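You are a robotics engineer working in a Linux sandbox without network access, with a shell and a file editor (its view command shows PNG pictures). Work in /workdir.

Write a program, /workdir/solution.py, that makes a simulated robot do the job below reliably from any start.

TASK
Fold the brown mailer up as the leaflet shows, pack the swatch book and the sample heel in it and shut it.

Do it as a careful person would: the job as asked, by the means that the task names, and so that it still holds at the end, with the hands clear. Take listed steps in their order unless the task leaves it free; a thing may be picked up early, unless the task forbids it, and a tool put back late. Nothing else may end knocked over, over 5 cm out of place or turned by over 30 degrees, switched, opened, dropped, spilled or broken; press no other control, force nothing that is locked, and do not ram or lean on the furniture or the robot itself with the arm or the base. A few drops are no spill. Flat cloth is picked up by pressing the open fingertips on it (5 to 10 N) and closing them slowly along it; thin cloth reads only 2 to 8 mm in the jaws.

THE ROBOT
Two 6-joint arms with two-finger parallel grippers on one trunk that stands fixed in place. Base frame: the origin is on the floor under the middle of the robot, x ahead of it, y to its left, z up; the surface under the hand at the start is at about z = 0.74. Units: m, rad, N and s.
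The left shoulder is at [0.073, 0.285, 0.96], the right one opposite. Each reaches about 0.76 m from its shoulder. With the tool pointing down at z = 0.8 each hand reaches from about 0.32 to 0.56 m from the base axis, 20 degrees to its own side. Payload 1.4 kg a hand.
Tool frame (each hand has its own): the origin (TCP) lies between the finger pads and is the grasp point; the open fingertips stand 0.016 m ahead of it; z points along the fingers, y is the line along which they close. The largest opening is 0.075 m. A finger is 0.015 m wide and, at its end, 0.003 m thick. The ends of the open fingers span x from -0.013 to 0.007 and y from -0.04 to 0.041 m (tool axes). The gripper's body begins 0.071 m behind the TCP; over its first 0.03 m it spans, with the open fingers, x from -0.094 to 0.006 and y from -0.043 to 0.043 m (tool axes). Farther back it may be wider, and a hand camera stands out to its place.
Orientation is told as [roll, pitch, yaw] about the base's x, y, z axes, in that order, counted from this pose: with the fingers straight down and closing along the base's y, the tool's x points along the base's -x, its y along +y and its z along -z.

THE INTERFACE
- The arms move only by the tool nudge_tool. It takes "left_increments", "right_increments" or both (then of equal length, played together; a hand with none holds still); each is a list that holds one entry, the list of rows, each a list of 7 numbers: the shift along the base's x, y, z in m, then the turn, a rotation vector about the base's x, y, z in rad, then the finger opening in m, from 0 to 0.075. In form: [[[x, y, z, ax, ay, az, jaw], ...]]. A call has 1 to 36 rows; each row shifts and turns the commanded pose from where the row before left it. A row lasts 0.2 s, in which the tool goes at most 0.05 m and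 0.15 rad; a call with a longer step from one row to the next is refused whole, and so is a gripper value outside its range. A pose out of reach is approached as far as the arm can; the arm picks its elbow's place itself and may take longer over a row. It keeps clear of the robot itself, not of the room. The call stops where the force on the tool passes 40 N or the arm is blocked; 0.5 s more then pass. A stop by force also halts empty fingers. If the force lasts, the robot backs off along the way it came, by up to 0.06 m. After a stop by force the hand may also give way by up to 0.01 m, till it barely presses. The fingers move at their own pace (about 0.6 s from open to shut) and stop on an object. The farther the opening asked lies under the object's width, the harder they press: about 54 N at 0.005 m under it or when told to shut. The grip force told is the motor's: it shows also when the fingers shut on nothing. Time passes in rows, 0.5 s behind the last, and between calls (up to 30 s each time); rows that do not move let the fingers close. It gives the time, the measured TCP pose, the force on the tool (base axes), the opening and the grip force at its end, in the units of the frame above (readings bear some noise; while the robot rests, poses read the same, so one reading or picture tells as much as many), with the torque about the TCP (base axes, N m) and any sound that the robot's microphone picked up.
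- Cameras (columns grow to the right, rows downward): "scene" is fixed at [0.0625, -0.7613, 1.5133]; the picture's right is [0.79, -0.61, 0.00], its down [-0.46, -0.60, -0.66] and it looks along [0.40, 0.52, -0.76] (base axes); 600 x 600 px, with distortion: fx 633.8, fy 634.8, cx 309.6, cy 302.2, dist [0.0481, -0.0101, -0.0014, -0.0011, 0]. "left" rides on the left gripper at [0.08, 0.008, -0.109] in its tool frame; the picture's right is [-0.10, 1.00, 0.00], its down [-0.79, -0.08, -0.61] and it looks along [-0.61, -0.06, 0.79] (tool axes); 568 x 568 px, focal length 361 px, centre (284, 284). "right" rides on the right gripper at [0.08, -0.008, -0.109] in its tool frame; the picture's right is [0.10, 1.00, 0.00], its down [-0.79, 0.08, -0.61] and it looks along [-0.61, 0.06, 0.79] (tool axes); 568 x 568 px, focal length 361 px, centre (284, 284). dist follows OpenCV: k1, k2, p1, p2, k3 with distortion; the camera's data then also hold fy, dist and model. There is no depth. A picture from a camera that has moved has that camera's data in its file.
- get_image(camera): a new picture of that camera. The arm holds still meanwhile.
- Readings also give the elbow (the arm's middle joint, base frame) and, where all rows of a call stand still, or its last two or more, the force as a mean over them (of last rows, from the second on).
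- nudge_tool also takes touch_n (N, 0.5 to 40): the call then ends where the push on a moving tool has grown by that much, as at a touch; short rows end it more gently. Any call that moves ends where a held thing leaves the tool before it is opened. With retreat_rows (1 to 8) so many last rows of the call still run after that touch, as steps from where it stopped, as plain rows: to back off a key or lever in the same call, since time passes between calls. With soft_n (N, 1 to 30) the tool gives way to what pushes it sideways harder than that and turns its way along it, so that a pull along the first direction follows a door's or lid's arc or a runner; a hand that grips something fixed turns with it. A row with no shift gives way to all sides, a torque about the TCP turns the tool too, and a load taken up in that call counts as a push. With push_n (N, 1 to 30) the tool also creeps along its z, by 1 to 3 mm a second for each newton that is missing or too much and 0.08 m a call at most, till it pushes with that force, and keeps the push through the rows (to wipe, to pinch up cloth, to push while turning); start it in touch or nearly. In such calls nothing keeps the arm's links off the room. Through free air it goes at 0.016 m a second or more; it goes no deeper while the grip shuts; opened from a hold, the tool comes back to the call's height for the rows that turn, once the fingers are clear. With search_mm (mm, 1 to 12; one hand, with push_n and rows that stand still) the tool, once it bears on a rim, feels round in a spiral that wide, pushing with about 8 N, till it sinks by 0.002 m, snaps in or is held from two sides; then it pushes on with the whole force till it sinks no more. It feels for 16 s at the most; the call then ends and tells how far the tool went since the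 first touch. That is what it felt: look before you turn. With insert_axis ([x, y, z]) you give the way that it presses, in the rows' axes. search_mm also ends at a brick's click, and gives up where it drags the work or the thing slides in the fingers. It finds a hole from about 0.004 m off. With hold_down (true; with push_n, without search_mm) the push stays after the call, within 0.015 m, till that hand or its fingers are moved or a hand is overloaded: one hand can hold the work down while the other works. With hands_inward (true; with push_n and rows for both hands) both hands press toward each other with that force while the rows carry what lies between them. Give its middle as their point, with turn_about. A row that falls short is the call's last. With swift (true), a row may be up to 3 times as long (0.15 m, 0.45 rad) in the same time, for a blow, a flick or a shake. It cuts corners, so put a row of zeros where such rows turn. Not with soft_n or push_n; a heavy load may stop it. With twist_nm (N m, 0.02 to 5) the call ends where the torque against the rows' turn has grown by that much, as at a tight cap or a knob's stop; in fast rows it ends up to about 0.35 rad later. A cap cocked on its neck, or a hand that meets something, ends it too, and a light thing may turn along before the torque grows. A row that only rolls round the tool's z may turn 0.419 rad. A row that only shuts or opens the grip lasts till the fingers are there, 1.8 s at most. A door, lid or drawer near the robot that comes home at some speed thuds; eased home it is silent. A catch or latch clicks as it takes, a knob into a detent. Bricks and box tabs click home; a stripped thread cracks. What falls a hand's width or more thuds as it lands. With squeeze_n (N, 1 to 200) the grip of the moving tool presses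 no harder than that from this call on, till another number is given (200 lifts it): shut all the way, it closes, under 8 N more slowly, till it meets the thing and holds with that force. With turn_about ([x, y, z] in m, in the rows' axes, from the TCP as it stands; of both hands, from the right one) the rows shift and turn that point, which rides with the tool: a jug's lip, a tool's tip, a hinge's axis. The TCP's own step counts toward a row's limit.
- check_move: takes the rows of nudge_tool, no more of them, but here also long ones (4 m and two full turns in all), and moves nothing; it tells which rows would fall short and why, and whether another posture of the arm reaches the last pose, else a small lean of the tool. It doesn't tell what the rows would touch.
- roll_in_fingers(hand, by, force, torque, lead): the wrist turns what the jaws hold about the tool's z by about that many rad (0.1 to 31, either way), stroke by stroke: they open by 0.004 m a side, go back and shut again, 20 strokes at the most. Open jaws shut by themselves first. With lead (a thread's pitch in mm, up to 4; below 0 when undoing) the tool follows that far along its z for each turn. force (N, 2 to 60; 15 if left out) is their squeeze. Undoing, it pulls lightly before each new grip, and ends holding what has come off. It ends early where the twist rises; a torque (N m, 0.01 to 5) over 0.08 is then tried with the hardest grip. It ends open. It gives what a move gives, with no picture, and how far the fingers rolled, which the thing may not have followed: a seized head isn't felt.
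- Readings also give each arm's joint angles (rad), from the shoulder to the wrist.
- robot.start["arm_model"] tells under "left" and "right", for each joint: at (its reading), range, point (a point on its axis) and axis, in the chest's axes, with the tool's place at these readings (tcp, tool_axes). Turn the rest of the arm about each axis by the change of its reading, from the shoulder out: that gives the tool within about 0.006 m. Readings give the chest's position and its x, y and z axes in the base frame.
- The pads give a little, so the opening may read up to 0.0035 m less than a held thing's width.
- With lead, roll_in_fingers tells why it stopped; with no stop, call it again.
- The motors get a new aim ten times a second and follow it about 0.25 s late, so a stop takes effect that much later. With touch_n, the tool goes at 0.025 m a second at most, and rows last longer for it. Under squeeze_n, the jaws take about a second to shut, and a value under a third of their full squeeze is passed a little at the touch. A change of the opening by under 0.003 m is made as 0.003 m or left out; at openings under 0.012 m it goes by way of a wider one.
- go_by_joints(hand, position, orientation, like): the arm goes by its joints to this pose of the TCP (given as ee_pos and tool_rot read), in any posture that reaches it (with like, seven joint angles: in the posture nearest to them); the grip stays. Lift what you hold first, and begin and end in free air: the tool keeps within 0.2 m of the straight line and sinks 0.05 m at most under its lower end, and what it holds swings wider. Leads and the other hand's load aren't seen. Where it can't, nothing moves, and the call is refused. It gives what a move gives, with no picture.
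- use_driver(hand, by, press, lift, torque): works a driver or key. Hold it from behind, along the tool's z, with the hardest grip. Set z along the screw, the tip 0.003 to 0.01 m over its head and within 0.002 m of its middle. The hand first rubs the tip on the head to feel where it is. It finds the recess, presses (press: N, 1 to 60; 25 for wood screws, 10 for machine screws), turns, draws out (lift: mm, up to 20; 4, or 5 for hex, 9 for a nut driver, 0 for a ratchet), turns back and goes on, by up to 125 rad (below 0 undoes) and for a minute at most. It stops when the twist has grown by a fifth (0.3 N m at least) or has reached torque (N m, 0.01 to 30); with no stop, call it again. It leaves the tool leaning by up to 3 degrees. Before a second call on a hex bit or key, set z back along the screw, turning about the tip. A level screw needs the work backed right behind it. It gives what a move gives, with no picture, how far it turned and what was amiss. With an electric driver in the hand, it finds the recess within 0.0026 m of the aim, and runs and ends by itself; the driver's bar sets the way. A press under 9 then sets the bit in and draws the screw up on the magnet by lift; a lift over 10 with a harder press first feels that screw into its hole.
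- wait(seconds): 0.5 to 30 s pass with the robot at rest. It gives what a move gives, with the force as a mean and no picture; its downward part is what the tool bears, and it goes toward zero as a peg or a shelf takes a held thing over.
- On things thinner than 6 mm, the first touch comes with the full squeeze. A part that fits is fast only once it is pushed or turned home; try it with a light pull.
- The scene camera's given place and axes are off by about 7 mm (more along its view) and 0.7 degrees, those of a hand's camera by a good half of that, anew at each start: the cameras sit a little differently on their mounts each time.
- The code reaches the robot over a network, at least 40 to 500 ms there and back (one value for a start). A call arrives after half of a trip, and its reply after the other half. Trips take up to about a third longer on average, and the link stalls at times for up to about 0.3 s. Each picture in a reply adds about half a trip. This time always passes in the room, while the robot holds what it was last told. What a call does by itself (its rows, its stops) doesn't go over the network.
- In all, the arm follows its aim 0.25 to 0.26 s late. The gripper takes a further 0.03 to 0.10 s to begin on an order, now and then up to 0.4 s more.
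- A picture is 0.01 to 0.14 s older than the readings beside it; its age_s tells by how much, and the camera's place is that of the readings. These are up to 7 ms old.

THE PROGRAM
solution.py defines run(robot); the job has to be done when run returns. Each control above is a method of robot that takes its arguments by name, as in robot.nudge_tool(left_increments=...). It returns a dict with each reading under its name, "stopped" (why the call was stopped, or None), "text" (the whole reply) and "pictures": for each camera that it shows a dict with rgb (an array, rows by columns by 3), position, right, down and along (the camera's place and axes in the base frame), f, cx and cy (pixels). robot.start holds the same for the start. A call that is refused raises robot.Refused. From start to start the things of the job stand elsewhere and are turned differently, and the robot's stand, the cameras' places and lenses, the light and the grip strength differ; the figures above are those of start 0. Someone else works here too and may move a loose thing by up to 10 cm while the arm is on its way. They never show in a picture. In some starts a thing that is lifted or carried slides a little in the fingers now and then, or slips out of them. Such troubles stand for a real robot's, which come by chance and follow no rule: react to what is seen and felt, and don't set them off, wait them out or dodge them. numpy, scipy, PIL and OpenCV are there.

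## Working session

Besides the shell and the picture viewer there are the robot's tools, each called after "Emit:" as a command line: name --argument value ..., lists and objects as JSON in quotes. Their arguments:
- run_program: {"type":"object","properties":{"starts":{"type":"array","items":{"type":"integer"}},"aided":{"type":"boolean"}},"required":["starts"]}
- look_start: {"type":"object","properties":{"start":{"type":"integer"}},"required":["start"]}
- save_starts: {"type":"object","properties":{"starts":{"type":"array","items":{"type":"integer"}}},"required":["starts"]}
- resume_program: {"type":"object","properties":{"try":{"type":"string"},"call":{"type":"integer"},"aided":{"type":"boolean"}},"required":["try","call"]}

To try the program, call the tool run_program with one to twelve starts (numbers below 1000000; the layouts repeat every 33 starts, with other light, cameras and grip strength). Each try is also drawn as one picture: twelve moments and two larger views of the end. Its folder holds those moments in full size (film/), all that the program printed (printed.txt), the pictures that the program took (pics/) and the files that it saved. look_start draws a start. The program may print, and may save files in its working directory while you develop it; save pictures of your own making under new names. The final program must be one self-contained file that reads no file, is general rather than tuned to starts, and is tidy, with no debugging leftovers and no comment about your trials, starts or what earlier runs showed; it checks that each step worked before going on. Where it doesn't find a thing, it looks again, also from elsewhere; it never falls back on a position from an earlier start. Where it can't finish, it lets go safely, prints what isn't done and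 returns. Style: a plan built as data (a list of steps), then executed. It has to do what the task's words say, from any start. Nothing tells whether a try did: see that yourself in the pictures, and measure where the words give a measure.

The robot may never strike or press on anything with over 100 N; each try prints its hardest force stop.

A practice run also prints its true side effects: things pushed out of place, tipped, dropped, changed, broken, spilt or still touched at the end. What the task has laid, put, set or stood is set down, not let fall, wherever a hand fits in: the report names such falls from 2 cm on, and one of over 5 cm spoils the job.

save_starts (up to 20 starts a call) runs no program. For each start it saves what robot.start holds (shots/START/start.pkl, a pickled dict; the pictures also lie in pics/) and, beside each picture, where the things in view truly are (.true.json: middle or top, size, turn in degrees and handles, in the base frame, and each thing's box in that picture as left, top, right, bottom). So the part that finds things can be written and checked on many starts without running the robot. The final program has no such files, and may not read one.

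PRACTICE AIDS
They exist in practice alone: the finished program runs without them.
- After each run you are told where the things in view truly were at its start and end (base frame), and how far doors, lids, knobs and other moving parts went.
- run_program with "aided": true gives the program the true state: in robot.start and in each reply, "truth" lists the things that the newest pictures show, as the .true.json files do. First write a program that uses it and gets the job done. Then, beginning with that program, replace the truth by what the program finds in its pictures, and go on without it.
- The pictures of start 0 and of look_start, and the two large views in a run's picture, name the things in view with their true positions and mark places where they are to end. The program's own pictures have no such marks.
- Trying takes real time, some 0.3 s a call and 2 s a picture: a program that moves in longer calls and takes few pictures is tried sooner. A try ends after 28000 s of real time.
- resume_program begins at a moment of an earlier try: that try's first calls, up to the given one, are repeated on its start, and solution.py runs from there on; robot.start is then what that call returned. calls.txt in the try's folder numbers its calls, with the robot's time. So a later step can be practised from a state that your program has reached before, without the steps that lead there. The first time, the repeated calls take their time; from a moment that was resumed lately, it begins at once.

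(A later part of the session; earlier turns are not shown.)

```bash
cd /workdir && cat dev/rig.py dev/sk.py dev/kin.py
```

```text
import numpy as np, json, pickle
from kin import *
import col
np.set_printoptions(precision=4, suppress=True, linewidth=200)
import builtins
_print = builtins.print
def print(*a): _print(*[" ".join(map(str, x)) if isinstance(x, tuple) else x for x in a])

RESUME = ('', 0)
class Hand:
    def __init__(s, name, start, model):
        s.name = name; s.side = 1 if name == 'left' else -1
        s.chain = Chain(model, np.array([0, 0, 0.96]))
        s.dz = 0; s.read(start); s.sync(); s.jaw = min(0.075, round(s.gap + 0.0004, 3))
    def read(s, r):
        n = s.name
        if n + '_ee_pos' not in r: return
        s.p = np.array(r[n + '_ee_pos']); s.R = from_rpy(r[n + '_tool_rot'])
        s.q = np.array(r[n + '_joint angles'])[Chain.USED]
        s.f = np.array(r.get(n + '_mean force', r[n + '_force'])); s.gap = r[n + '_finger_gap']; s.grip = r[n + '_finger_force']
    def sync(s):
        s.cp, s.cR = s.p.copy(), s.R.copy()

class Rig:
    def __init__(s, robot):
        s.robot = robot; st = robot.start
        model = st.get('arm_model') or pickle.load(open('/workdir/shots/0/start.pkl', 'rb'))['arm_model']
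        extra = 'left_ee_pos' not in st
        if extra: st = robot.wait(seconds=0.5)
        s.L = Hand('left', st, model['left']); s.R = Hand('right', st, model['right'])
        s.truth = {}; s.take(st); s.n = 0; s.shots = []; s.log = []; s.states = {}; s.mem = {}; s.check = False
        if RESUME[1]:
            s.states = {k: v for k, v in pickle.load(open('/workdir/runs/%s/state.pkl' % RESUME[0], 'rb')).items() if k <= RESUME[1]}
            S = s.states[RESUME[1]]; s.n = RESUME[1] + extra; s.truth = dict(S['truth']); s.mem = dict(S['mem'])
            for h in (s.L, s.R): h.cp, h.cR, h.jaw, h.dz = S[h.name]
            s.take(st)
    def save(s):
        s.states[s.n] = dict(truth=dict(s.truth), mem=dict(s.mem), **{h.name: (h.cp, h.cR, h.jaw, getattr(h, 'dz', 0)) for h in (s.L, s.R)})
        pickle.dump(s.states, open('state.pkl', 'wb'))
    def take(s, r):
        s.L.read(r); s.R.read(r); s.last = r
        s.fresh = [t['name'].replace('brown mailer ', '') for t in r.get('truth', []) or []]
        for t in r.get('truth', []) or []: s.truth[t['name'].replace('brown mailer ', '')] = t
    def move(s, paths, v=0.035, w=0.13, hold=0, **opt):
        """paths: {hand: [(p, R, jaw), ...]}, equally long; None keeps the last value."""
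        hands = list(paths); n = max(len(paths[h]) for h in hands)
        cur = {h: (h.cp, h.cR, h.jaw) for h in hands}; rows = {h: [] for h in hands}; poses = {h: [] for h in hands}
        for i in range(n):
            tgt = {}
            for h in hands:
                t = paths[h][min(i, len(paths[h]) - 1)]; t = tuple(t) + (None,) * (3 - len(t))
                tgt[h] = tuple(c if x is None else x for x, c in zip(t, cur[h]))
            d = {h: (np.array(tgt[h][0]) - cur[h][0], rotvec(tgt[h][1] @ cur[h][1].T)) for h in hands}
            k = max(1, *[int(np.ceil(max(np.linalg.norm(d[h][0]) / v, np.linalg.norm(d[h][1]) / w))) for h in hands])
            for h in hands:
                for j in range(1, k + 1):
                    jaw = cur[h][2] + (tgt[h][2] - cur[h][2]) * j / k
                    rows[h].append([*(d[h][0] / k), *(d[h][1] / k), float(np.clip(jaw, 0, 0.075))])
                    poses[h].append((cur[h][0] + d[h][0] * j / k, rot(d[h][1] * j / k) @ cur[h][1], jaw))
                cur[h] = (np.array(tgt[h][0], float), tgt[h][1], tgt[h][2])
        for h in hands:
            rows[h] += [[0] * 6 + [rows[h][-1][6]]] * hold; poses[h] += [poses[h][-1]] * hold
        N = len(rows[hands[0]])
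        s.precheck(poses, N)
        if len(hands) == 1 and hasattr(s.robot, 'check_move') and s.check:
            h = hands[0]; cr = []; p, Rr = h.cp, h.cR
            for P in poses[h][-1::-max(1, N // 3)][::-1]:
                cr.append([*map(float, P[0] - p), *map(float, rotvec(P[1] @ Rr.T)), float(np.clip(P[2], 0, 0.075))]); p, Rr = P[:2]
            t = s.robot.check_move(**{h.name + '_increments': [cr]})['text']; s.n += 1; s.save()
            if 'every row' not in t: print('   CHECK', s.n, t[:150])
        for a in range(0, N, 36):
            r = s.robot.nudge_tool(**{h.name + '_increments': [[[float(x) for x in row] for row in rows[h][a:a + 36]]] for h in hands}, **opt)
            s.take(r); s.n += 1
            for h in hands: h.cp, h.cR, h.jaw = poses[h][min(N, a + 36) - 1]
            s.save()
            s.log += [(h.name, h.cp, h.cR, h.p, h.R, h.q, h.f, np.array(r[h.name + '_wrist_torque']), hold) for h in hands]
            if r['stopped']:
                print('   stopped:', r['stopped'])
                for h in hands: h.sync()
                s.save()
                return r
            extra = [k for k in r if not (k in ('stopped', 'text', 'clock', 'truth', 'pictures') or k.startswith(('left_', 'right_', 'chest')) or 'joints allow' in k)]
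            for k in extra: print('   note:', s.n, k[:12], str(r[k])[-130:])
            if any('short by' in str(r[k]) for k in extra): raise RuntimeError('short')
        return r
    def precheck(s, poses, N):
        q = {h: h.q for h in (s.L, s.R)}; worst = 1; bad = {}; tr = 1
        for i in sorted({*range(0, N, 2), N - 1}):
            C = []
            for h in (s.L, s.R):
                p, R, j = poses[h][i] if h in poses else (h.p, h.R, h.jaw)
                q[h], e = h.chain.ik(p, R, q[h], 25); C.append(col.caps(h.chain, q[h], j)); tr = min(tr, col.trunk(C[-1]))
                if min(q[h][4], np.pi - q[h][4]) < 0.25: bad[h.name + ' J5'] = round(q[h][4], 2)
                if e > 5e-4 and e > bad.get(h.name, (0,))[0]: bad[h.name] = (round(e, 4), i, q[h].round(2))
            worst = min(worst, col.clearance(*C))
        if worst < 0.0005 or bad or tr < 0.002: print('   !! call', s.n + 1, 'clear %.3f trunk %.3f' % (worst, tr), bad)
    def travel(s, goals, **k):
        """goals: {hand: [pose, ...]}; between them the joints move evenly"""
        paths = {}
        for h, G in goals.items():
            q = h.chain.ik(h.cp, h.cR)[0]; jaw = h.jaw; paths[h] = []
            for p, R, j in G:
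                q2, e = h.chain.ik(np.array(p), R); j = jaw if j is None else j
                if e: print('   IK travel', h.name, p, round(e, 4), q2)
                n = max(1, int(np.ceil(np.abs(q2 - q).max() / 0.12)))
                paths[h] += [(*h.chain.fk(q + (q2 - q) * i / n), jaw + (j - jaw) * i / n) for i in range(1, n + 1)]; q, jaw = q2, j
        return s.move(paths, **dict(dict(v=0.045, w=0.145), **k))
    def go(s, h, p=None, R=None, jaw=None, **k):
        return s.move({h: [(p, R, jaw)]}, **k)
    def joints(s, h, p, R, like=None):
        kw = {} if like is None else dict(like=[like[0], like[1], 0, *like[2:]])
        r = s.robot.go_by_joints(hand=h.name, position=[float(x) for x in p], orientation=[float(x) for x in to_rpy(R)], **kw)
        s.take(r); s.n += 1; h.cp, h.cR = np.array(p, float), R
        if r['stopped']: print('   stopped:', r['stopped']); h.sync()
        return r
    def pic(s, cam):
        r = s.robot.get_image(camera=cam); s.take(r); s.n += 1
        p = r['pictures'][cam]; s.save()
        s.shots.append(dict(cam=cam, pic=p, truth=r.get('truth'), **{h.name: (h.p, h.R, h.q, h.gap) for h in (s.L, s.R)}))
        return p
    def dump(s):
        pickle.dump(s.shots, open('shots.pkl', 'wb')); pickle.dump(s.log, open('log.pkl', 'wb'))
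    def say(s, tag, *hands):
        print(tag, *['| %s p %s err %s rot %.1f f %s gap %.4f' % (h.name[0], h.p, ((h.p - h.cp) * 1000).round(1), np.degrees(np.linalg.norm(rotvec(h.R @ h.cR.T))), h.f.round(1), h.gap) for h in hands])
    def angles(s):
        return ' '.join('%s=%.0f' % (''.join(w[0] for w in k.split()), t['now']) + '?' * (k not in s.fresh) for k, t in sorted(s.truth.items()) if 'now' in t and abs(t['now']) > 2.5)

CAM_P = np.array([0.08, 0, -0.109]); CAM_Z = unit([-0.61, 0, 0.79])
def look_pose(eye, at, up):
    """TCP pose that puts the hand camera at eye, looking at a point; up = where the tool's x side goes"""
    z = unit(np.array(at, float) - eye); C = frame(z, up); Ct = frame(CAM_Z, [1, 0, 0])
    R = C @ Ct.T
    return np.array(eye) - R @ CAM_P, R

Z = np.array([0, 0, 1.0])
def tcp(p, R): return np.asarray(p) - 0.016 * R[:, 2]
def tip_of(h): return h.p + 0.016 * h.R[:, 2]
def land(g, h, reach=0.03):
    """lower the hand till it stops; leaves it just touching; returns tip position"""
    for k in range(12):
        p0 = h.p.copy(); g.go(h, h.cp - 0.005 * Z, hold=1)
        if p0[2] - h.p[2] < 0.0012 and h.p[2] - h.cp[2] > 0.005: break
    return tip_of(h)
def truth_frame(g):
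    m = g.truth['brown mailer']; a = np.radians(m['yaw'] + 90)
    U = np.array([np.cos(a), np.sin(a), 0]); V = np.array([-np.sin(a), np.cos(a), 0])
    O = np.array([*m['centre'][:2], 0.74])
    return O, U, V, (lambda u, v, z: O + u * U + v * V + z * Z)

KJ = np.array([80, 75, 80, 11, 11, 10.0])
def load(h, p, R, F, at=None, q=None):
    """command that leaves the tool at (p, R) while it pushes with F at the point at"""
    q, e = h.chain.ik(p, R, h.q if q is None else q)
    if e > 1e-3: print('   IK', h.name, p, round(e, 4), q)
    F = np.asarray(F, float)
    if not F.any(): return p, R
    pm, Rm, J = h.chain.jac(q)
    at = p + 0.016 * R[:, 2] if at is None else at
    p2, R2 = h.chain.fk(q + J.T @ np.r_[F, np.cross(at - p, F)] / KJ)
    return p + p2 - pm, R2 @ Rm.T @ R

def loadw(h, p, R, loads):
    """command that leaves the tool at (p, R) while it exerts the (point, force) pairs"""
    q, e = h.chain.ik(p, R, h.q)
    if e > 1e-3: print('   IK', h.name, p, round(e, 4), q)
    w = sum((np.r_[F, np.cross(at - p, F)] for at, F in loads), np.zeros(6))
    pm, Rm, J = h.chain.jac(q); p2, R2 = h.chain.fk(q + J.T @ w / KJ)
    return p + p2 - pm, R2 @ Rm.T @ R
from rig import *
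rad = np.radians
def sn(a): return np.sin(rad(a))
def cs(a): return np.cos(rad(a))
class Side:
    """mailer frame mirrored so that +w is the hand's own side"""
    def __init__(s, g, h, O=None, yaw=None):
        if O is None:
            m = g.truth['brown mailer']; O = m['centre'][:2]; yaw = rad(m['yaw'] + 90)
        s.g, s.h = g, h; s.O = np.array([*O, 0.74]); s.dz = getattr(h, 'dz', 0)
        s.M = np.array([[np.cos(yaw), -np.sin(yaw) * h.side, 0], [np.sin(yaw), np.cos(yaw) * h.side, 0], [0, 0, 1]])
    def pose(s, tip, point=(0, 0, -1), cam=(-1, 0, 0), jaw=0.0, F=(0, 0, 0), finger=None):
        R = frame(s.M @ point, s.M @ cam); p = s.O + s.M @ (np.array(tip) / 1000) + getattr(s.h, 'dz', 0) * Z
        c = p.copy()
        if finger is not None: c = p - R[:, 1] * np.sign(R[:, 1] @ s.M @ finger) * jaw / 2
        return (*load(s.h, tcp(c, R), R, s.M @ np.array(F, float), at=p), jaw)
    def W(s, p): return s.O + s.M @ (np.array(p, float) / 1000) + getattr(s.h, 'dz', 0) * Z
    def span(s, a, b, cam, Fa=(0, 0, 0), Fb=(0, 0, 0), jaw=None, lean=0):
        """fingertips at a and b"""
        A, B = s.W(a), s.W(b); y = unit(B - A); z = unit(-Z + y * y[2]); x = np.cross(y, z)
        if x @ s.M @ cam < 0: x, y = -x, -y
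        R = np.stack([x, y, z], 1); R = rot(y * lean) @ R
        return (*loadw(s.h, tcp((A + B) / 2, R), R, [(A, s.M @ np.array(Fa, float)), (B, s.M @ np.array(Fb, float))]), np.linalg.norm(B - A) if jaw is None else jaw)
    def wrench(s):
        h = s.h; qc, _ = h.chain.ik(h.cp, h.cR, h.q); qm, _ = h.chain.ik(h.p, h.R, h.q)
        p, R, J = h.chain.jac(qm); w = np.linalg.solve(J.T, KJ * (qc - qm))
        return (s.M.T @ w[:3]).round(1), (s.M.T @ w[3:] * h.side).round(2)
    def tip(s, finger=None):
        h = s.h; p = tip_of(h) - getattr(h, 'dz', 0) * Z
        if finger is not None: p = p + h.R[:, 1] * np.sign(h.R[:, 1] @ s.M @ finger) * h.gap / 2
        return (s.M.T @ (p - s.O) * 1000).round(1)
    def force(s):
        """force the hand exerts, from the joint deflection"""
        h = s.h; qc, _ = h.chain.ik(h.cp, h.cR, h.q); qm, _ = h.chain.ik(h.p, h.R, h.q)
        p, R, J = h.chain.jac(qm); r = 0.016 * R[:, 2]; Jt = J[:3] + np.cross(J[3:].T, r).T
        w = np.array([.3, .3, .3, 1, 1, 1])
        return (s.M.T @ np.linalg.lstsq(Jt.T * w[:, None], KJ * (qc - qm) * w, rcond=None)[0]).round(1)
def park(g, *hands):
    g.travel({h: [([h.cp[0], h.cp[1], max(h.cp[2], 0.87)], h.cR, None), ([0.30, 0.33 * h.side, 0.95], R_DOWN, None)] for h in hands})
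def mailer(g):
    m = g.truth['brown mailer']; return 'mailer %s yaw %.0f tilt %s' % (m['centre'], m['yaw'] + 90, m.get('tilt'))
def shift_book(g, to):
    L = g.L
    for k in range(2):
        b = g.truth['swatch book']; a = rad((b['yaw'] - 90) % 180 + 90); c = np.array(b['centre'])
        R = frame(-Z, [np.cos(a), np.sin(a), 0]); R2 = frame(-Z, [-1, 0, 0]); T = np.array([*to, c[2]])
        g.go(L, c + 0.06 * Z, R, 0.075, hold=1); g.pic('left')
        if np.linalg.norm(g.truth['swatch book']['centre'] - c) < 0.003: break
        print('book moved', c, g.truth['swatch book']['centre'])
    g.go(L, c + 0.011 * Z, hold=1)
    g.go(L, jaw=0.0, hold=3, squeeze_n=20); print('book gap', L.gap)
    g.move({L: [(c + 0.07 * Z,), (T + 0.07 * Z, R2), (T + 0.012 * Z,)]}, hold=2)
    g.go(L, jaw=0.075, hold=3); g.go(L, T + 0.12 * Z)
def drag(g, to):
    m = g.truth['brown mailer']; O = np.array(m['centre'][:2]); yaw = rad(m['yaw'] + 90)
    def P(h, t, z, f):
        S = Side(g, h, O + t * (np.array(to) - O), yaw * (1 - t)); d = np.array([*unit(np.array(to) - O), 0])
        return S.pose((-20, 90, z), (0.2, -0.3, -1), (-1, 0.5, 0), 0, np.array([0, 0, -f]) + (t > 0) * 0.5 * f * (S.M.T @ d))
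    H = (g.L, g.R)
    g.move({h: [P(h, 0, 100, 0), P(h, 0, 15, 0)] for h in H})
    g.move({h: [P(h, 0, 3, 0), P(h, 0, 3, 12)] for h in H}, v=0.015, hold=1)
    g.move({h: [P(h, t, 3, 12) for t in np.linspace(0.01, 1.12, 5)] for h in H}, v=0.012, hold=1)
    g.move({h: [P(h, 1.12, 3, 0), P(h, 1.12, 60, 0)] for h in H}, v=0.02)
import numpy as np
from scipy.spatial.transform import Rotation as Rot

R_DOWN = np.diag([-1.0, 1.0, -1.0])
def rot(v):
    return Rot.from_rotvec(np.asarray(v, float)).as_matrix()
def rotvec(R):
    return Rot.from_matrix(R).as_rotvec()
def from_rpy(rpy):
    return Rot.from_euler('xyz', rpy).as_matrix() @ R_DOWN
def to_rpy(R):
    return Rot.from_matrix(R @ R_DOWN).as_euler('xyz')
def unit(v):
    v = np.asarray(v, float); return v / np.linalg.norm(v)
def frame(z, x):
    """tool axes with z along the fingers and x (camera side) as near as possible to the given one"""
    z = unit(z); x = unit(np.asarray(x, float) - z * np.dot(x, z))
    return np.stack([x, np.cross(z, x), z], 1)
def axis_rot(a, t):
    K = np.array([[0, -a[2], a[1]], [a[2], 0, -a[0]], [-a[1], a[0], 0]])
    return np.eye(3) + np.sin(t) * K + (1 - np.cos(t)) * (K @ K)

class Chain:
    USED = [0, 1, 3, 4, 5, 6]
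    def __init__(s, m, chest=(0, 0, 0.96)):
        u = s.USED
        s.q0 = np.array(m['at'])[u]; s.lim = np.array(m['range'])[u]
        s.pt = np.array(m['point'])[u] + chest
        s.ax = np.array([unit(m['axis'][i]) for i in u])
        s.p0 = np.array(m['tcp']) + chest
        U, _, V = np.linalg.svd(np.array(m['tool_axes']).T); s.R0 = U @ V
    def fk(s, q, full=False):
        R = np.eye(3); t = np.zeros(3); P = []; A = []
        for i in range(6):
            P.append(R @ s.pt[i] + t); A.append(R @ s.ax[i])
            Ri = axis_rot(s.ax[i], q[i] - s.q0[i])
            t = t + R @ (s.pt[i] - Ri @ s.pt[i]); R = R @ Ri
        p = R @ s.p0 + t; Rt = R @ s.R0
        return (p, Rt, np.array(P), np.array(A)) if full else (p, Rt)
    def jac(s, q):
        p, R, P, A = s.fk(q, True)
        return p, R, np.vstack([np.cross(A, p - P).T, A.T])
    def ik(s, p, R, q=None, n=0):
        side = np.sign(s.pt[0, 1]); w = p - R @ (0.044, 0, 0.1663) - (0.06, 0.3 * side, 0.96); a = np.arctan2(w[1], w[0])
        b, c, d = Rot.from_matrix(axis_rot((0, 0, 1), -a) @ R).as_euler('YXZ'); b = b % (2 * np.pi)
        x, z = np.hypot(w[0], w[1]) - 0.02 - 0.074 * np.sin(b), w[2] - 0.074 * np.cos(b); l1, l2 = 0.264, 0.2522
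        e = np.arccos(np.clip((x * x + z * z - l1 * l1 - l2 * l2) / (2 * l1 * l2), -1, 0.9999))
        q2 = np.arctan2(x, z) - np.arctan2(l2 * np.sin(e), l1 + l2 * np.cos(e)); q3 = e + 0.2402
        q = np.clip([-side * a, q2, q3, b - q2 - q3, np.pi / 2 - side * c, -side * d], s.lim[:, 0], s.lim[:, 1])
        pc, Rc = s.fk(q); err = np.linalg.norm(np.r_[p - pc, 0.2 * rotvec(R @ Rc.T)])
        return q, (err if err > 6e-4 else 0.0)
    def margin(s, q):
        return np.minimum(q - s.lim[:, 0], s.lim[:, 1] - q).min()
```

```bash
cd /workdir && for f in f1 f2 g0 g2 g3 g4 h1; do echo "#### $f"; cat dev/$f.py; done
```

```text
#### f1
from sk import *
def ang(g, k): return g.truth[k]['now']
def hold(S, u, w, f, lean=(-0.2, -0.8), cam=(-1, 1, 0), pull=(0, 0), low=3):
    g, h = S.g, S.h; P = lambda z, F: S.pose((u, w, z), (*lean, -1), cam, 0, F)
    g.travel({h: [P(90, (0, 0, 0)), P(25, (0, 0, 0))]})
    g.move({h: [P(low, (0, 0, 0)), P(low, (0, 0, -f / 2)), P(low, (*pull, -f))]}, v=0.012, hold=1)
    S.up = [P(low, (0, 0, -f / 2)), P(low, (0, 0, 0)), P(90, (0, 0, 0))]
def unhold(S): S.g.move({S.h: S.up}, v=0.02)
def b2(g, top=42):
    L, R = g.L, g.R; l, r = Side(g, L), Side(g, R)
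    def pad(th, f=0, up=0, rr=191, over=0):
        ga = max(0, th - 10) if th > 4 else 0
        if th: up = up + (f * sn(min(th, 10)) if th < 10 else 0)
        return r.pose((64 - rr * cs(th) - 3, 35, rr * sn(th) - over), (-0.08, -0.2, -1), (0, 1, 0), 0, (f * cs(ga), -0.1 * f, up - f * sn(ga)))
    def rep(tag): print(tag, r.tip(), r.force(), g.angles(), mailer(g)[7:], g.n)
    hold(l, 95, -5, 22, pull=(-4, 0))
    g.move({R: [pad(0, rr=215, over=-60), pad(0, rr=215, over=-12)]}, hold=1)
    land(g, R); R.dz = r.tip()[2] / 1000
    g.move({R: [pad(0, 0, -2, 215), pad(0, 0, -2, 191), pad(0, 13, -2)]}, v=0.005, hold=1); rep('slid')
    for a in (10, 18, 24, 32, top):
        g.move({R: [pad(a, 13 if a < 35 else 11, 0.5)]}, v=0.004, hold=1); rep(a)
    g.move({R: [pad(30, 4), pad(18, 2), pad(14, 0, 0, 215), pad(25, 0, 0, 225)]}, v=0.012, hold=1); rep('rel')
    unhold(l); park(g, L, R); g.pic('scene'); rep('free')
def run(robot):
    g = Rig(robot); b2(g)
#### f2
from f1 import *
def side(S, u, w, z, slope, yaw=20, F=(0, 0, 0)):
    return S.pose((u, w, z), (sn(yaw) * cs(slope), -cs(yaw) * cs(slope), -sn(slope)), (-1, -0.3, 0), 0, F)
def b1(g):
    L, R = g.L, g.R; l, r = Side(g, L), Side(g, R)
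    def rep(tag): print(tag, r.tip(), r.force(), g.angles(), mailer(g)[7:], g.n)
    hold(l, -85, 30, 24, lean=(0, -0.55), cam=(-0.2, 1, 0))
    g.move({R: [side(r, 200, 185, 90, 40), side(r, 200, 175, 14, 35)]}, hold=1)
    land(g, R); R.dz += r.tip()[2] / 1000; rep('landed')
    g.move({R: [side(r, 200, 175, -1, 35), side(r, 212, 125, -1, 35)]}, v=0.008, hold=1); rep('under')
    def arc(c, rr=272): return side(r, -64 + rr * cs(c), 90, rr * sn(c), 12, 15, (-1.5 * sn(c), 0, 1.5 * cs(c)))
    g.move({R: [side(r, 212, 120, 25, 30), arc(12)]}, v=0.012, hold=1); rep('in')
    for c in (25, 40, 55, 66): g.move({R: [arc(c - 7), arc(c)]}, v=0.02, hold=1); rep(c)
    g.pic('scene')
    g.move({R: [arc(c) for c in (55, 45, 35, 25, 15)]}, v=0.025, hold=1); rep('down')
    return l, r
def run(robot):
    g = Rig(robot); b1(g)
#### g0
from f1 import *
def axes(slope, yaw, roll):
    z = np.array([sn(yaw) * cs(slope), -cs(yaw) * cs(slope), -sn(slope)]); a = np.array([-cs(yaw), -sn(yaw), 0])
    b = np.array([-sn(yaw) * sn(slope), cs(yaw) * sn(slope), -cs(slope)])
    return z, a * cs(roll) + b * sn(roll)
def fing(S, tip, o, F=(0, 0, 0), jaw=0.0, finger=None):
    return S.pose(tip, *axes(*o), jaw, F, finger)
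def ear_pt(k, th, ph, l=38, rho=17, off=5):
    """k=-1 front, +1 back: point outside the ear's face and the folding direction"""
    er = np.array([k * cs(th), 0, sn(th)]); n = np.array([-k * sn(th), 0, cs(th)]); w = np.array([0, 1., 0])
    d = -sn(ph) * w + cs(ph) * n
    return np.array([k * 64, 99, 1.5]) + rho * er + l * (cs(ph) * w + sn(ph) * n) - off * d, d
def wall_pt(t, w, o, gap=0):
    """tip position for pushing the front wall at angle t"""
    if t < 80: return (-64 - 63 * cs(t) - 7 - gap, w, max(4, 63 * sn(t) - 18))
    return (-64 - 44 * cs(t) - (5 + gap) * sn(t), w, 44 * sn(t) - (4 + gap) * cs(t))
#### g2
from g1 import *
from f3 import side
def arc(r, t, rr, f, fr=0.0, w=80):
    k = np.clip((t - 80) / 60, 0, 1)
    return fing(r, (64 + rr * cs(t) + 6 * sn(t), w, rr * sn(t) - 6 * cs(t)), (18 + 10 * k, 22, -6 - 34 * k), (-f * sn(t) - fr * cs(t), 0, f * cs(t) - fr * sn(t)))
def front(g, r, rep):
    R = r.h; o = (48, -8, 70)
    def P(t, f, gap=0): return fing(r, wall_pt(t, 48, o, gap), o, (f, 0, 0.3 * f * cs(t)) if t < 80 else (f * sn(t), 0, f * cs(t)))
    g.travel({R: [fing(r, (-135, 130, 90), (48, -15, 70))]}); g.move({R: [fing(r, (-142, 70, 30), (48, -15, 70)), P(18, 0, 12)]}, hold=1); rep('at')
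    for t, f in ((18, 2), (40, 4), (60, 5), (90, 6), (120, 6), (142, 8)):
        g.move({R: [P(t, f)]}, v=0.012, hold=1); rep(t)
    g.move({R: [P(120, 1), P(95, 0), P(79, 0, 12), fing(r, (-105, 100, 100), o)]}, v=0.02, hold=1); rep('rel')
def run(robot):
    g = Rig(robot); L, R = g.L, g.R; l, r = Side(g, L), Side(g, R)
    def rep(tag): print(tag, r.tip(), r.force(), g.angles(), mailer(g)[8:-7], g.n)
    g.go(R, *arc(r, 24, 140, 0))
    g.move({L: [(L.p + 0.002 * Z, L.R), (L.p + 0.09 * Z,)]}, v=0.02)
    hold(l, 0, 62, 22, lean=(0, -0.6), cam=(0, 1, 0))
    g.move({R: [arc(r, t, 140, 3) for t in (23, 35, 48, 60, 76, 88)]}, v=0.02, hold=1); rep('up')
    g.move({R: [arc(r, t, 140, 0) for t in (70, 55, 36)] + [arc(r, 34, 140, 0, w=180)]}, v=0.025)
    g.travel({R: [fing(r, (30, 220, 130), (48, 0, 40))]})
    unhold(l); l = Side(g, L); hold(l, 30, 15, 24, lean=(0, -0.7), cam=(-1, 0, 0)); r = Side(g, R); rep('held')
    front(g, r, rep); g.travel({R: [fing(r, (30, 220, 130), (48, 0, 40))]})
    unhold(l); l = Side(g, L); hold(l, 20, 200, 26, lean=(0, -0.5), cam=(-1, 0.6, 0)); r = Side(g, R); rep('held')
    g.travel({R: [arc(r, 26, 140, 0, w=180)]})
    g.move({R: [arc(r, 26, 140, 0)] + [arc(r, t, np.interp(t, (80, 160), (140, 108)), 2.2, 0.5) for t in range(40, 161, 12)]}, v=0.015, hold=1)
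    rep('over')
    g.move({R: [arc(r, t, 110, 0) for t in (140, 120, 100, 80, 68)] + [arc(r, 68, 110, 0, w=190)]}, v=0.02, hold=1)
    unhold(l); park(g, L, R); rep('free')
#### g3
from g2 import *
def centre(S, f=22, pull=(0, 0)): hold(S, 5, 40, f, lean=(0.1, -0.6), cam=(0, 1, 0), pull=pull)
def ear(g, r, k, rep, th=70):
    def P(ph, f, off=5, up=0):
        p, d = ear_pt(k, th, ph, off=off); t = np.clip(ph / 60, 0, 1)
        o = (48, -5, 75) if k < 0 else (45, 35 * t, -5 - 25 * t)
        return fing(r, p - up * axes(*o)[0], o, f * d)
    o = 45 if k < 0 else 22; g.travel({r.h: [P(0, 0, o, 90)]}); g.move({r.h: [P(0, 0, o, 12), P(0, 0, 22)]}, hold=1); rep('at')
    for ph, f in ((35, 2.5), (80, 2), (120, 2), (150, 2)):
        g.move({r.h: [P(ph - 30, f), P(ph - 15, f), P(ph, f)]}, v=0.012, hold=1); rep(ph)
    g.move({r.h: [P(125, 0), P(100, 0), P(75, 0, 12), P(75, 0, 12, 80)]}, v=0.02, hold=1); rep('rel')
def drag2(g, to):
    H = (g.L, g.R); S = {h: Side(g, h) for h in H}; T = {h: Side(g, h, to, 0) for h in H}
    P = lambda s, u, z: s.pose((u, 75, z), (0.35, -0.5, -1), (0, 1, 0))
    g.travel({h: [P(S[h], 20, 110)] for h in H}); g.move({h: [P(S[h], 30, 12)] for h in H})
    g.move({h: [P(S[h], 50, 9), P(T[h], 56, 9)] for h in H}, v=0.012, hold=1)
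    g.move({h: [P(T[h], 30, 12), P(T[h], 10, 110)] for h in H}); park(g, *H)
def run(robot):
    g = Rig(robot); g.pic('left'); drag2(g, (0.41, 0)); print(mailer(g))
    for a, b in ((g.L, g.R), (g.R, g.L)):
        l = Side(g, a); centre(l); r = Side(g, b); g.pic(b.name)
        def rep(tag): print(tag, r.tip(), r.force(), g.angles(), g.n)
        ear(g, r, -1, rep)
        g.travel({b: [fing(r, (40, 230, 90), (45, 0, 0))]})
        ear(g, r, 1, rep); print(mailer(g))
        unhold(l); park(g, a, b); g.pic('scene')
#### g4
from g3 import *
U0 = -25
def outer_pt(th, rho, off): return np.array([U0, 103.5 + rho * cs(th) + off * sn(th), 1.5 + rho * sn(th) - off * cs(th)])
def inner_pt(th, ps, s, off): return outer_pt(th, 69.5, 0) + [0, s * cs(th + ps) + off * sn(th + ps), s * sn(th + ps) - off * cs(th + ps)]
def nrm(a): return np.array([0, -sn(a), cs(a)])
def corner(r, th, f=0, up=0, rr=61, over=0):
    ga = max(th / 2, th - 22)
    return r.pose((0, 170 + rr * cs(th) + 3, rr * sn(th) - over), (0.0, 0.08, -1), (-1, 0, 0), 0.0, (0, -f * cs(ga), up - f * sn(ga)))
def lift(r, th, f=2.5):
    ps = max(50 - th, 25); return fing(r, inner_pt(th, ps, 18, 5), (35, 0, 0), f * nrm(th + ps))
def roll(r, th, ps, rho, s, fa, fb):
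    return r.span(outer_pt(th, rho, 2), inner_pt(th, ps, s, 2), (-1, 0, 0), fa * nrm(th), fb * nrm(th + ps))
ROLL = ((90, 35, 50, 33, 0, 2.5), (92, 65, 48, 40, 0, 3), (92, 95, 48, 42, 0, 3.2), (90, 120, 47, 42, 1.5, 3.2))
def clamp(r, z, jaw, fz=0): return r.pose((U0, min(106 - jaw * 500, 100), z), (0, 0, -1), (-1, 0, 0), jaw, (0, 0, -fz))
def strip(g, r, rep):
    h = r.h
    g.travel({h: [corner(r, 0, rr=85, over=-60)]}); g.go(h, *corner(r, 0, rr=85, over=-12), hold=1)
    land(g, h); h.dz += r.tip()[2] / 1000
    g.move({h: [corner(r, 0, 0, -2, 85), corner(r, 0, 0, -2, 61), corner(r, 0, 11, -2)]}, v=0.005, hold=1); rep('slid')
    g.move({h: [corner(r, a, 11, 1) for a in (8, 16, 26, 38, 50)]}, v=0.003, hold=1); rep('lifted')
    g.move({h: [corner(r, 40, 0, 0, 63), corner(r, 20, 0, 0, 85)]}, v=0.012)
    g.travel({h: [fing(r, (U0, 255, 20), (35, 0, 0))]})
    g.move({h: [fing(r, (U0, 235, 3), (35, 0, 0)), fing(r, (U0, 200, 3), (35, 0, 0)), lift(r, 0)]}, v=0.012, hold=1); rep('under')
    for t in (30, 60, 90): g.move({h: [lift(r, t - 15), lift(r, t)]}, v=0.012, hold=1); rep(t)
    for k in ROLL: g.move({h: [roll(r, *k)]}, v=0.01, w=0.1, hold=2); rep(k[1])
    g.pic('scene')
    g.move({h: [clamp(r, 32, 0.042, 2)]}, v=0.008, hold=1); rep('down')
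    g.move({h: [clamp(r, 28, 0.025, 1)]}, v=0.004, hold=2); rep('25')
    rr = g.move({h: [clamp(r, 28, 0.0, 1)]}, v=0.004, hold=4); rep('shut'); print(h.gap, {k: v for k, v in rr.items() if 'sound' in k or 'hear' in k})
    g.move({h: [clamp(r, 28, 0.025)]}, hold=3); rep('open')
    g.move({h: [clamp(r, 100, 0.025)]}, hold=1); rep('up')
def run(robot):
    g = Rig(robot); l = Side(g, g.R); centre(l, 24, (0, -4)); r = Side(g, g.L); g.pic('left')
    def rep(tag): print(tag, r.tip(), r.force(), g.angles(), g.n)
    strip(g, r, rep); print(mailer(g)); g.pic('scene'); g.pic('right')
#### h1
from g4 import *
def wall(S, k, t, rr, w, o, f=0, gap=0, tilt=90):
    """fingertip on the outside of the front (k=-1) or back (k=1) wall"""
    a = max(t, 180 - tilt) if t > 130 else t
    return fing(S, (k * (64 + rr * cs(t) + (5 + gap) * sn(t)), w, 1.5 + rr * sn(t) - (5 + gap) * cs(t)), o, f * np.array([-k * sn(a), 0, cs(a)]))
BACK = [(26, 140, 80, (18, 22, -6), 0), (45, 140, 80, (18, 22, -6), 2), (65, 140, 80, (18, 22, -6), 2), (85, 135, 80, (18, 22, -6), 2), (100, 128, 80, (20, 22, -8), 2.3), (114, 120, 80, (22, 20, -5), 2.5),
        (128, 100, 75, (30, 14, 12), 3), (136, 72, 62, (42, 0, 45), 5), (140, 47, 52, (52, -12, 80), 8)]
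def wait(g, s): g.take(g.robot.wait(seconds=s)); g.n += 1; g.save()
def press(g, r, k, o, rep):
    for t, f in ((144, 16), (150, 21), (160, 23)):
        g.move({r.h: [wall(r, k, t, 46, 52, o, f, tilt=28)]}, v=0.01, hold=2); rep(t)
    wait(g, 8)
def run(robot):
    g = Rig(robot); L, R = g.L, g.R; l, r = Side(g, L), Side(g, R)
    def rep(tag): print(tag, r.tip(), r.force(), g.angles(), mailer(g)[8:-7], g.n)
    g.go(R, *arc(r, 24, 140, 0))
    g.move({L: [(L.p + 0.002 * Z, L.R), (L.p + 0.09 * Z,)]}, v=0.02)
    hold(l, 0, 62, 22, lean=(0, -0.6), cam=(0, 1, 0))
    g.move({R: [arc(r, t, 140, 3) for t in (23, 35, 48, 60, 76, 88)]}, v=0.02, hold=8); rep('up')
    g.move({R: [arc(r, t, 140, 0) for t in (70, 55, 36)]}, v=0.025)
    unhold(l); l = Side(g, L); hold(l, 20, 200, 26, lean=(0, -0.5), cam=(-1, 0.6, 0)); r = Side(g, R); rep('held')
    g.move({R: [wall(r, 1, *k) for k in BACK[1:6]]}, v=0.015, hold=1); rep('114')
    for k in BACK[6:]: g.move({R: [wall(r, 1, *k)]}, v=0.012, w=0.1, hold=1); rep(k[0])
    press(g, r, 1, BACK[-1][3], rep); g.pic('scene')
    g.move({R: [wall(r, 1, 152, 46, 52, (52, -12, 80), 4)] + [wall(r, 1, *k[:4], k[4] / 3) for k in BACK[:3:-1]] + [wall(r, 1, 88, 128, 80, (20, 22, -8)), wall(r, 1, 86, 128, 190, (20, 22, -8))]}, v=0.015, w=0.1, hold=1); rep('rel')
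    unhold(l); park(g, L, R); rep('free'); g.pic('scene')
```

```bash
cd /workdir && cat dev/blank.py dev/col.py dev/fake.py dev/opt.py dev/t18.py; cat dev/col.json; ls runs/056_start5 runs/056_start5/pics; ls start0/pics shots/5 shots/5/pics
```

```text
"""articulated blank (mm, mailer frame u,v,z) and the real gripper's hull"""
from kin import *
import col
def mirror(P): return P + [(u, -v) for u, v in P[::-1]]
# name: parent, hinge point, hinge axis (positive = fold up), outline
PANELS = {'base': (None, (0, 0), (1, 0), mirror([(-64, 103.5), (64, 103.5)])),
          'front': ('base', (-64, 0), (0, 1), mirror([(-127, 99), (-64, 99)])),
          'back': ('base', (64, 0), (0, -1), mirror([(64, 99), (127, 99)])),
          'lid': ('back', (127, 0), (0, -1), mirror([(127, 92), (251, 92)])),
          'flap': ('lid', (251, 0), (0, -1), mirror([(251, 88), (292, 88), (303, 83), (308, 71)]))}
for n, s in (('L', 1), ('R', -1)):
    f = lambda P, k=1: [(k * u, s * v) for u, v in P]
    ear = [(67.5, 99), (125, 99), (123, 133), (110, 157), (71, 157), (67.5, 153.5)]
    PANELS.update({'fear' + n: ('front', (0, s * 99), (s, 0), f(ear, -1)), 'bear' + n: ('back', (0, s * 99), (s, 0), f(ear)),
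                   'outer' + n: ('base', (0, s * 103.5), (s, 0), f([(-65.5, 103.5), (65.5, 103.5), (65.5, 166.5), (-65.5, 166.5)])),
                   'top' + n: ('outer' + n, (0, s * 166.5), (s, 0), f([(-62, 166.5), (62, 166.5), (62, 173), (-62, 173)])),
                   'inner' + n: ('top' + n, (0, s * 173), (s, 0), f([(-62, 173), (62, 173), (60, 233), (-60, 233)])),
                   'wing' + n: ('lid', (0, s * 92), (s, 0), f([(130, 92), (244, 92), (224, 145), (180, 145), (162.5, 134), (145, 121), (134.5, 106)]))})
def frames(A):
    T = {}
    for n, (par, p, ax, _) in PANELS.items():
        if par is None: T[n] = (np.eye(3), np.zeros(3)); continue
        R = axis_rot(np.array([*ax, 0.]), np.radians(A.get(n, A.get(n[:-1], 0)))); p = np.array([*p, 1.5]); Rp, tp = T[par]
        T[n] = (Rp @ R, Rp @ (p - R @ p) + tp)
    return T
def polys(A):
    T = frames(A); return {n: np.array([(*q, 1.5) for q in v[3]]) @ T[n][0].T + T[n][1] for n, v in PANELS.items()}
def gripper(jaw):
    j = jaw / 2; P = {}
    prof = [(16, -4, 3), (-4, -15, 7), (-24, -28, 15), (-39, -40, 22), (-52, -60, 28), (-71, -94, 28)]
    for g, n in ((1, '+'), (-1, '-')):
        for k, (a, b) in enumerate(((0, 2), (2, 4), (4, 5))):
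            P['f%s%d' % (n, k)] = [(x, g * (j + y), z) for z, xa, yb in (prof[a], prof[b]) for x in (xa, 7) for y in (0, yb)]
    P['body'] = [(x, y, z) for x in (-94, 6) for y in (-43, 43) for z in (-71, -101)]
    P['motor'] = [(-44 + x, y, z) for x in (-32, 32) for y in (-32, 32) for z in (-101, -210)]
    P['cam'] = [(80 + x, y, -118 + z) for x in (-24, 24) for y in (-24, 24) for z in (-22, 22)]
    P['arm'] = [(x, y, z) for x in (0, 70) for y in (-15, 15) for z in (-105, -135)]
    return {k: np.array(v, float) for k, v in P.items()}
def gaps(S, pose, A, limit=15, skip=()):
    """distances (mm) under limit between gripper parts at an unloaded pose and panels / table"""
    p, R, jaw = pose; M = S.M @ np.diag([1, S.h.side, 1]); Rm = M.T @ R; pm = M.T @ (p - S.O) * 1000
    G = {k: v @ Rm.T + pm for k, v in gripper(jaw * 1000).items()}; B = polys(A)
    pairs = [(a, b) for a in G for b in B if b not in skip]; pad = lambda v: v[np.arange(8) % len(v)]
    d = col.gilbert(np.array([G[a] for a, b in pairs]), np.array([pad(B[b]) for a, b in pairs]), 80) - 1.5
    out = {}
    for (a, b), x in zip(pairs, d):
        k = (a[:2] if a[0] == 'f' else a) + ':' + b
        if x < min(limit, out.get(k, 99)): out[k] = round(x)
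    for a in ('body', 'motor', 'cam'):
        if G[a][:, 2].min() < limit: out[a + ':table'] = round(G[a][:, 2].min())
    return out
def touch(S, pose, A, name):
    """how far (mm) the gripper is from a panel's outer face along its normal, and where (flat blank u, |v|)"""
    from scipy.spatial import ConvexHull
    from matplotlib.path import Path
    p, R, jaw = pose; M = S.M @ np.diag([1, S.h.side, 1]); Rm = M.T @ R; pm = M.T @ (p - S.O) * 1000
    Rp, tp = frames(A)[name]; o = np.array(PANELS[name][3]); g = np.mgrid[o[:, 0].min():o[:, 0].max():1.5, o[:, 1].min():o[:, 1].max():1.5].reshape(2, -1).T
    g = g[Path(o).contains_points(g)]; best = (999, None, None)
    for k, v in gripper(jaw * 1000).items():
        E = ConvexHull((v @ Rm.T + pm - tp) @ Rp).equations; c = g @ E[:, :2].T + E[:, 3]; n = E[:, 2]
        with np.errstate(all='ignore'): t = -c / n
        hi = np.where(n > 1e-9, t, 1e9).min(1); lo = np.where(n < -1e-9, t, -1e9).max(1); ok = (hi > lo) & (np.where(abs(n) <= 1e-9, c, -1).max(1) < 0) & (lo < 0)
        if ok.any():
            i = np.where(ok, hi, -1e9).argmax()
            if -hi[i] < best[0]: best = (round(-hi[i]), round(abs(g[i, 0])), round(abs(g[i, 1])))
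    return best
"""convex-part model of the arms, for planning only"""
from kin import *
import os, json, itertools
X0 = dict(tipx=-.01, tipy=.003, bx=-.085, by=.03, bz=-.052, cx=.007, fz=-.071, fr=.004,
          ox0=-.094, ox1=.006, oy=.043, oz0=-.071, oz1=-.101, orad=.004,
          mr=.03, mz=-.15, camx=.095, camz=-.12, camr=.022, sr=.01,
          j5a=.06, j5b=-.06, j5r=.03, j5z=-.17, wy=.03, wr=.035, eo=.07, fo=0., far=.04, lr=.03, uar=.04,
          tx=.12, tz=.93, tz0=.8)
X = json.load(open('/workdir/dev/col.json')) if os.path.exists('/workdir/dev/col.json') else dict(X0)
def links(C, q):
    p, R, P, A = C.fk(q, True); n = A[1]; pl = lambda Y: Y - n * ((Y - P[0]) @ n)
    return dict(p=p, R=R, S=pl(P[1]), E=pl(P[2]), W=pl(P[3]), n=n, a5=A[4])
def parts(K, jaw, x=None):
    """K: dict of arrays with a leading sample axis -> vertices (n, parts, 12, 3), radii"""
    x = x or X; j = np.asarray(jaw) / 2; o = 0 * j
    def T(pts): return K['p'][:, None] + np.einsum('nij,nkj->nki', K['R'], np.stack([np.stack([a + o, b + o, c + o], -1) for a, b, c in pts], 1))
    L = []
    for g in (1, -1):
        L.append((T([(a, g * (j + b), z) for z, xa, yb in ((.016, x['tipx'], x['tipy']), (x['bz'], x['bx'], x['by']), (x['fz'], x['bx'], x['by'])) for a in (xa, x['cx']) for b in (0, yb)]), x['fr']))
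    L.append((T(list(itertools.product((x['ox0'], x['ox1']), (x['oy'], -x['oy']), (x['oz0'], x['oz1'])))), x['orad']))
    L.append((T([(-.044, 0, -.11), (-.044, 0, x['mz'])]), x['mr']))
    L.append((T([(x['camx'], 0, x['camz'])]), x['camr'])); L.append((T([(x['camx'], 0, x['camz']), (-.044, 0, -.13)]), x['sr']))
    c5 = T([(-.044, 0, x['j5z'])])[:, 0]; W, E, n = K['W'], K['E'], K['n']; f = (W - E) / np.linalg.norm(W - E, axis=1)[:, None]; up = np.cross(f, n)
    S = lambda *a: np.stack(a, 1)
    L += [(S(c5 - K['a5'] * x['j5a'], c5 - K['a5'] * x['j5b']), x['j5r']), (S(W + n * x['wy'], W - n * x['wy']), x['wr']), (S(E + up * x['eo'], W + up * x['fo']), x['far']),
          (S(W, c5 - K['a5'] * x['j5a']), x['lr']), (S(K['S'], E), x['uar'])]
    return np.stack([v[:, np.arange(12) % v.shape[1]] for v, r in L], 1), np.array([r for v, r in L])
def gilbert(A, B, it=40):
    """distance between the hulls of A and B, (m, k, 3) each"""
    i = np.arange(len(A)); v = A.mean(1) - B.mean(1); best = np.zeros(len(A))
    for _ in range(it):
        w = A[i, np.einsum('mkj,mj->mk', A, v).argmin(1)] - B[i, np.einsum('mkj,mj->mk', B, v).argmax(1)]
        best = np.maximum(best, (w * v).sum(1) / (np.linalg.norm(v, axis=1) + 1e-12))
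        d = w - v; v = v + d * np.clip(-(v * d).sum(1) / ((d * d).sum(1) + 1e-15), 0, 1)[:, None]
    return (np.linalg.norm(v, axis=1) + best) / 2
def caps(C, q, jaw):
    V, r = parts({k: v[None] for k, v in links(C, q).items()}, np.array([jaw])); return V[0], r
def clearance(A, B, which=False):
    (a, r), (b, s) = A, B; i, j = np.divmod(np.arange(len(r) * len(s)), len(s))
    d = gilbert(a[i], b[j], 25) - r[i] - s[j]
    return (d.min(), i[d.argmin()], j[d.argmin()]) if which else d.min()
def trunk_box(x=None):
    x = x or X; return np.array(list(itertools.product((-.1, x['tx']), (-.45, .45), (x['tz0'], x['tz']))))
def trunk(A):
    a, r = A; return (gilbert(a[:8], np.repeat(trunk_box()[None], 8, 0), 40) - r[:8]).min()
"""dry run: python3 fake.py MODULE START [x y yawdeg]"""
from rig import *
import sys, importlib, os
class Fake:
    class Refused(Exception): pass
    def __init__(s, n, at=None):
        s.start = pickle.load(open(f'/workdir/shots/{n}/start.pkl', 'rb')); T = {}
        for c in ('scene', 'left', 'right'):
            for t in json.load(open(f'/workdir/shots/{n}/pics/000_{c}.true.json'))['things']: T[t['name']] = t
        if at: T['brown mailer'].update(centre=[at[0], at[1], 0.741], yaw=at[2] - 90)
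        s.start['truth'] = list(T.values()); s.H = {n: Hand(n, s.start, s.start['arm_model'][n]) for n in ('left', 'right')}
    def reply(s):
        r = dict(s.start, stopped=None, text=''); r.pop('arm_model')
        for n, h in s.H.items():
            p = h.cp.copy(); low = min((p + h.cR @ [0, k * h.jaw / 2, 0.016])[2] for k in (1, -1)); p[2] += max(0, 0.74 - low)
            h.q, e = h.chain.ik(p, h.cR, h.q)
            r.update({n + '_ee_pos': p, n + '_tool_rot': to_rpy(h.cR), n + '_joint angles': np.insert(h.q, 2, 0), n + '_finger_gap': h.jaw})
        return {k: v for k, v in r.items() if k in ('stopped', 'text', 'truth', 'pictures', 'clock') or k.startswith(('left_', 'right_'))}
    def nudge_tool(s, **k):
        for n, h in s.H.items():
            for w in k.get(n + '_increments', [[]])[0]:
                h.cp = h.cp + w[:3]; h.cR = rot(w[3:6]) @ h.cR; h.jaw = w[6]; h.q, e = h.chain.ik(h.cp, h.cR, h.q, 3)
        return s.reply()
    def get_image(s, camera): return s.reply()
    def wait(s, seconds): return s.reply()
if __name__ == '__main__':
    os.chdir('/tmp'); importlib.import_module(sys.argv[1]).run(Fake(int(sys.argv[2]), [float(x) for x in sys.argv[3:]]))
"""offline helpers: clearance of pose pairs"""
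from sk import *
import fake
def rig0(n=5, at=(0.376, -0.017, 0)):
    import os; os.chdir('/tmp')
    return Rig(fake.Fake(n, list(at)))
Q0 = np.array([0.4, 0.5, 2, 0.5, 1.57, 0])
def C(h, P):
    q, e = h.chain.ik(P[0], P[1], Q0 * [-h.side, 1, 1, 1, 1, 1]); return col.caps(h.chain, q, P[2]), e, h.chain.margin(q)
def score(h1, P1, h2, P2):
    A = [C(h1, P) for P in P1]; B = [C(h2, P) for P in P2]
    return (min(col.clearance(a[0], b[0]) for a in A for b in B), min(col.trunk(a[0]) for a in A + B), max(a[1] for a in A + B), min(a[2] for a in A + B))
from opt import *
import rig; rig.print = lambda *a: None
from h1 import *
import blank, itertools
g=rig0(at=(0.41,0,0)); r=Side(g,g.R)
for k,name,os_ in ((-1,'fearR',[(48,-5,75),(45,20,80),(40,20,70),(45,30,90),(50,25,100),(35,15,55)]),(1,'bearR',[(45,0,-5),(45,-15,-5),(35,-10,-10),(40,10,-20),(45,35,-30)])):
    for o in os_:
        out=[]
        for ph in (-65,-30,0,25,50):
            A=dict(front=84,back=84); A[name]=max(ph,-45)
            P=fing(r,ear_pt(k,84,ph,l=42,rho=14)[0],o); c,e,m=C(g.R,P); t=blank.touch(r,P,A,name)
            oth=min([v for n,v in blank.gaps(r,P,A,40,skip=('base','outerR','topR','innerR',name)).items()]+[40])
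            out.append((t[0],t[1] and t[1]-64,t[2] and t[2]-99,oth,round(col.trunk(c)*1000),float(round(m,1))))
        print(name,o,str(out))
{"tipx": -0.07136034965597937, "tipy": 0.044061121469688436, "bx": -0.10156306144506344, "by": 0.046369881357810616, "bz": -0.036849104537269306, "cx": 0.07064890088486764, "fz": -0.06466338537447114, "fr": -1.0348138454241429e-05, "ox0": -0.12442677997032514, "ox1": 0.012085836751438483, "oy": 0.08611816626668456, "oz0": -0.038511847165138335, "oz1": -0.10071497222121983, "orad": 1.4824366033838743e-05, "mr": 8.597212435290658e-06, "mz": -0.15000144942463622, "camx": 0.17739784950069493, "camz": -0.1292014825606097, "camr": 0.0010210359411098047, "sr": 1.7159027314583852e-06, "j5a": 0.13041839205602734, "j5b": -0.08717349759404402, "j5r": 0.0012942841193412935, "j5z": -0.17730111546167637, "wy": -0.00013980422452730679, "wr": 0.011249895836789925, "eo": 0.09487103365884297, "fo": 0.01937024683369426, "far": 0.014928345340704086, "lr": 0.0010623185748908082, "uar": 0.040000000000000036, "tx": 0.20408524667988992, "tz": 0.9363422235012362, "tz0": 0.7890637606472413}runs/056_start5:
calls.txt
film
film.png
pics
printed.txt
solution.py
state.pkl

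runs/056_start5/pics:
090_scene.json
090_scene.png
097_scene.json
097_scene.png
shots/5:
pics
start.pkl

shots/5/pics:
000_left.json
000_left.png
000_left.true.json
000_right.json
000_right.png
000_right.true.json
000_scene.json
000_scene.png
000_scene.true.json

start0/pics:
000_left.json
000_left.png
000_right.json
000_right.png
000_scene.json
000_scene.png
```

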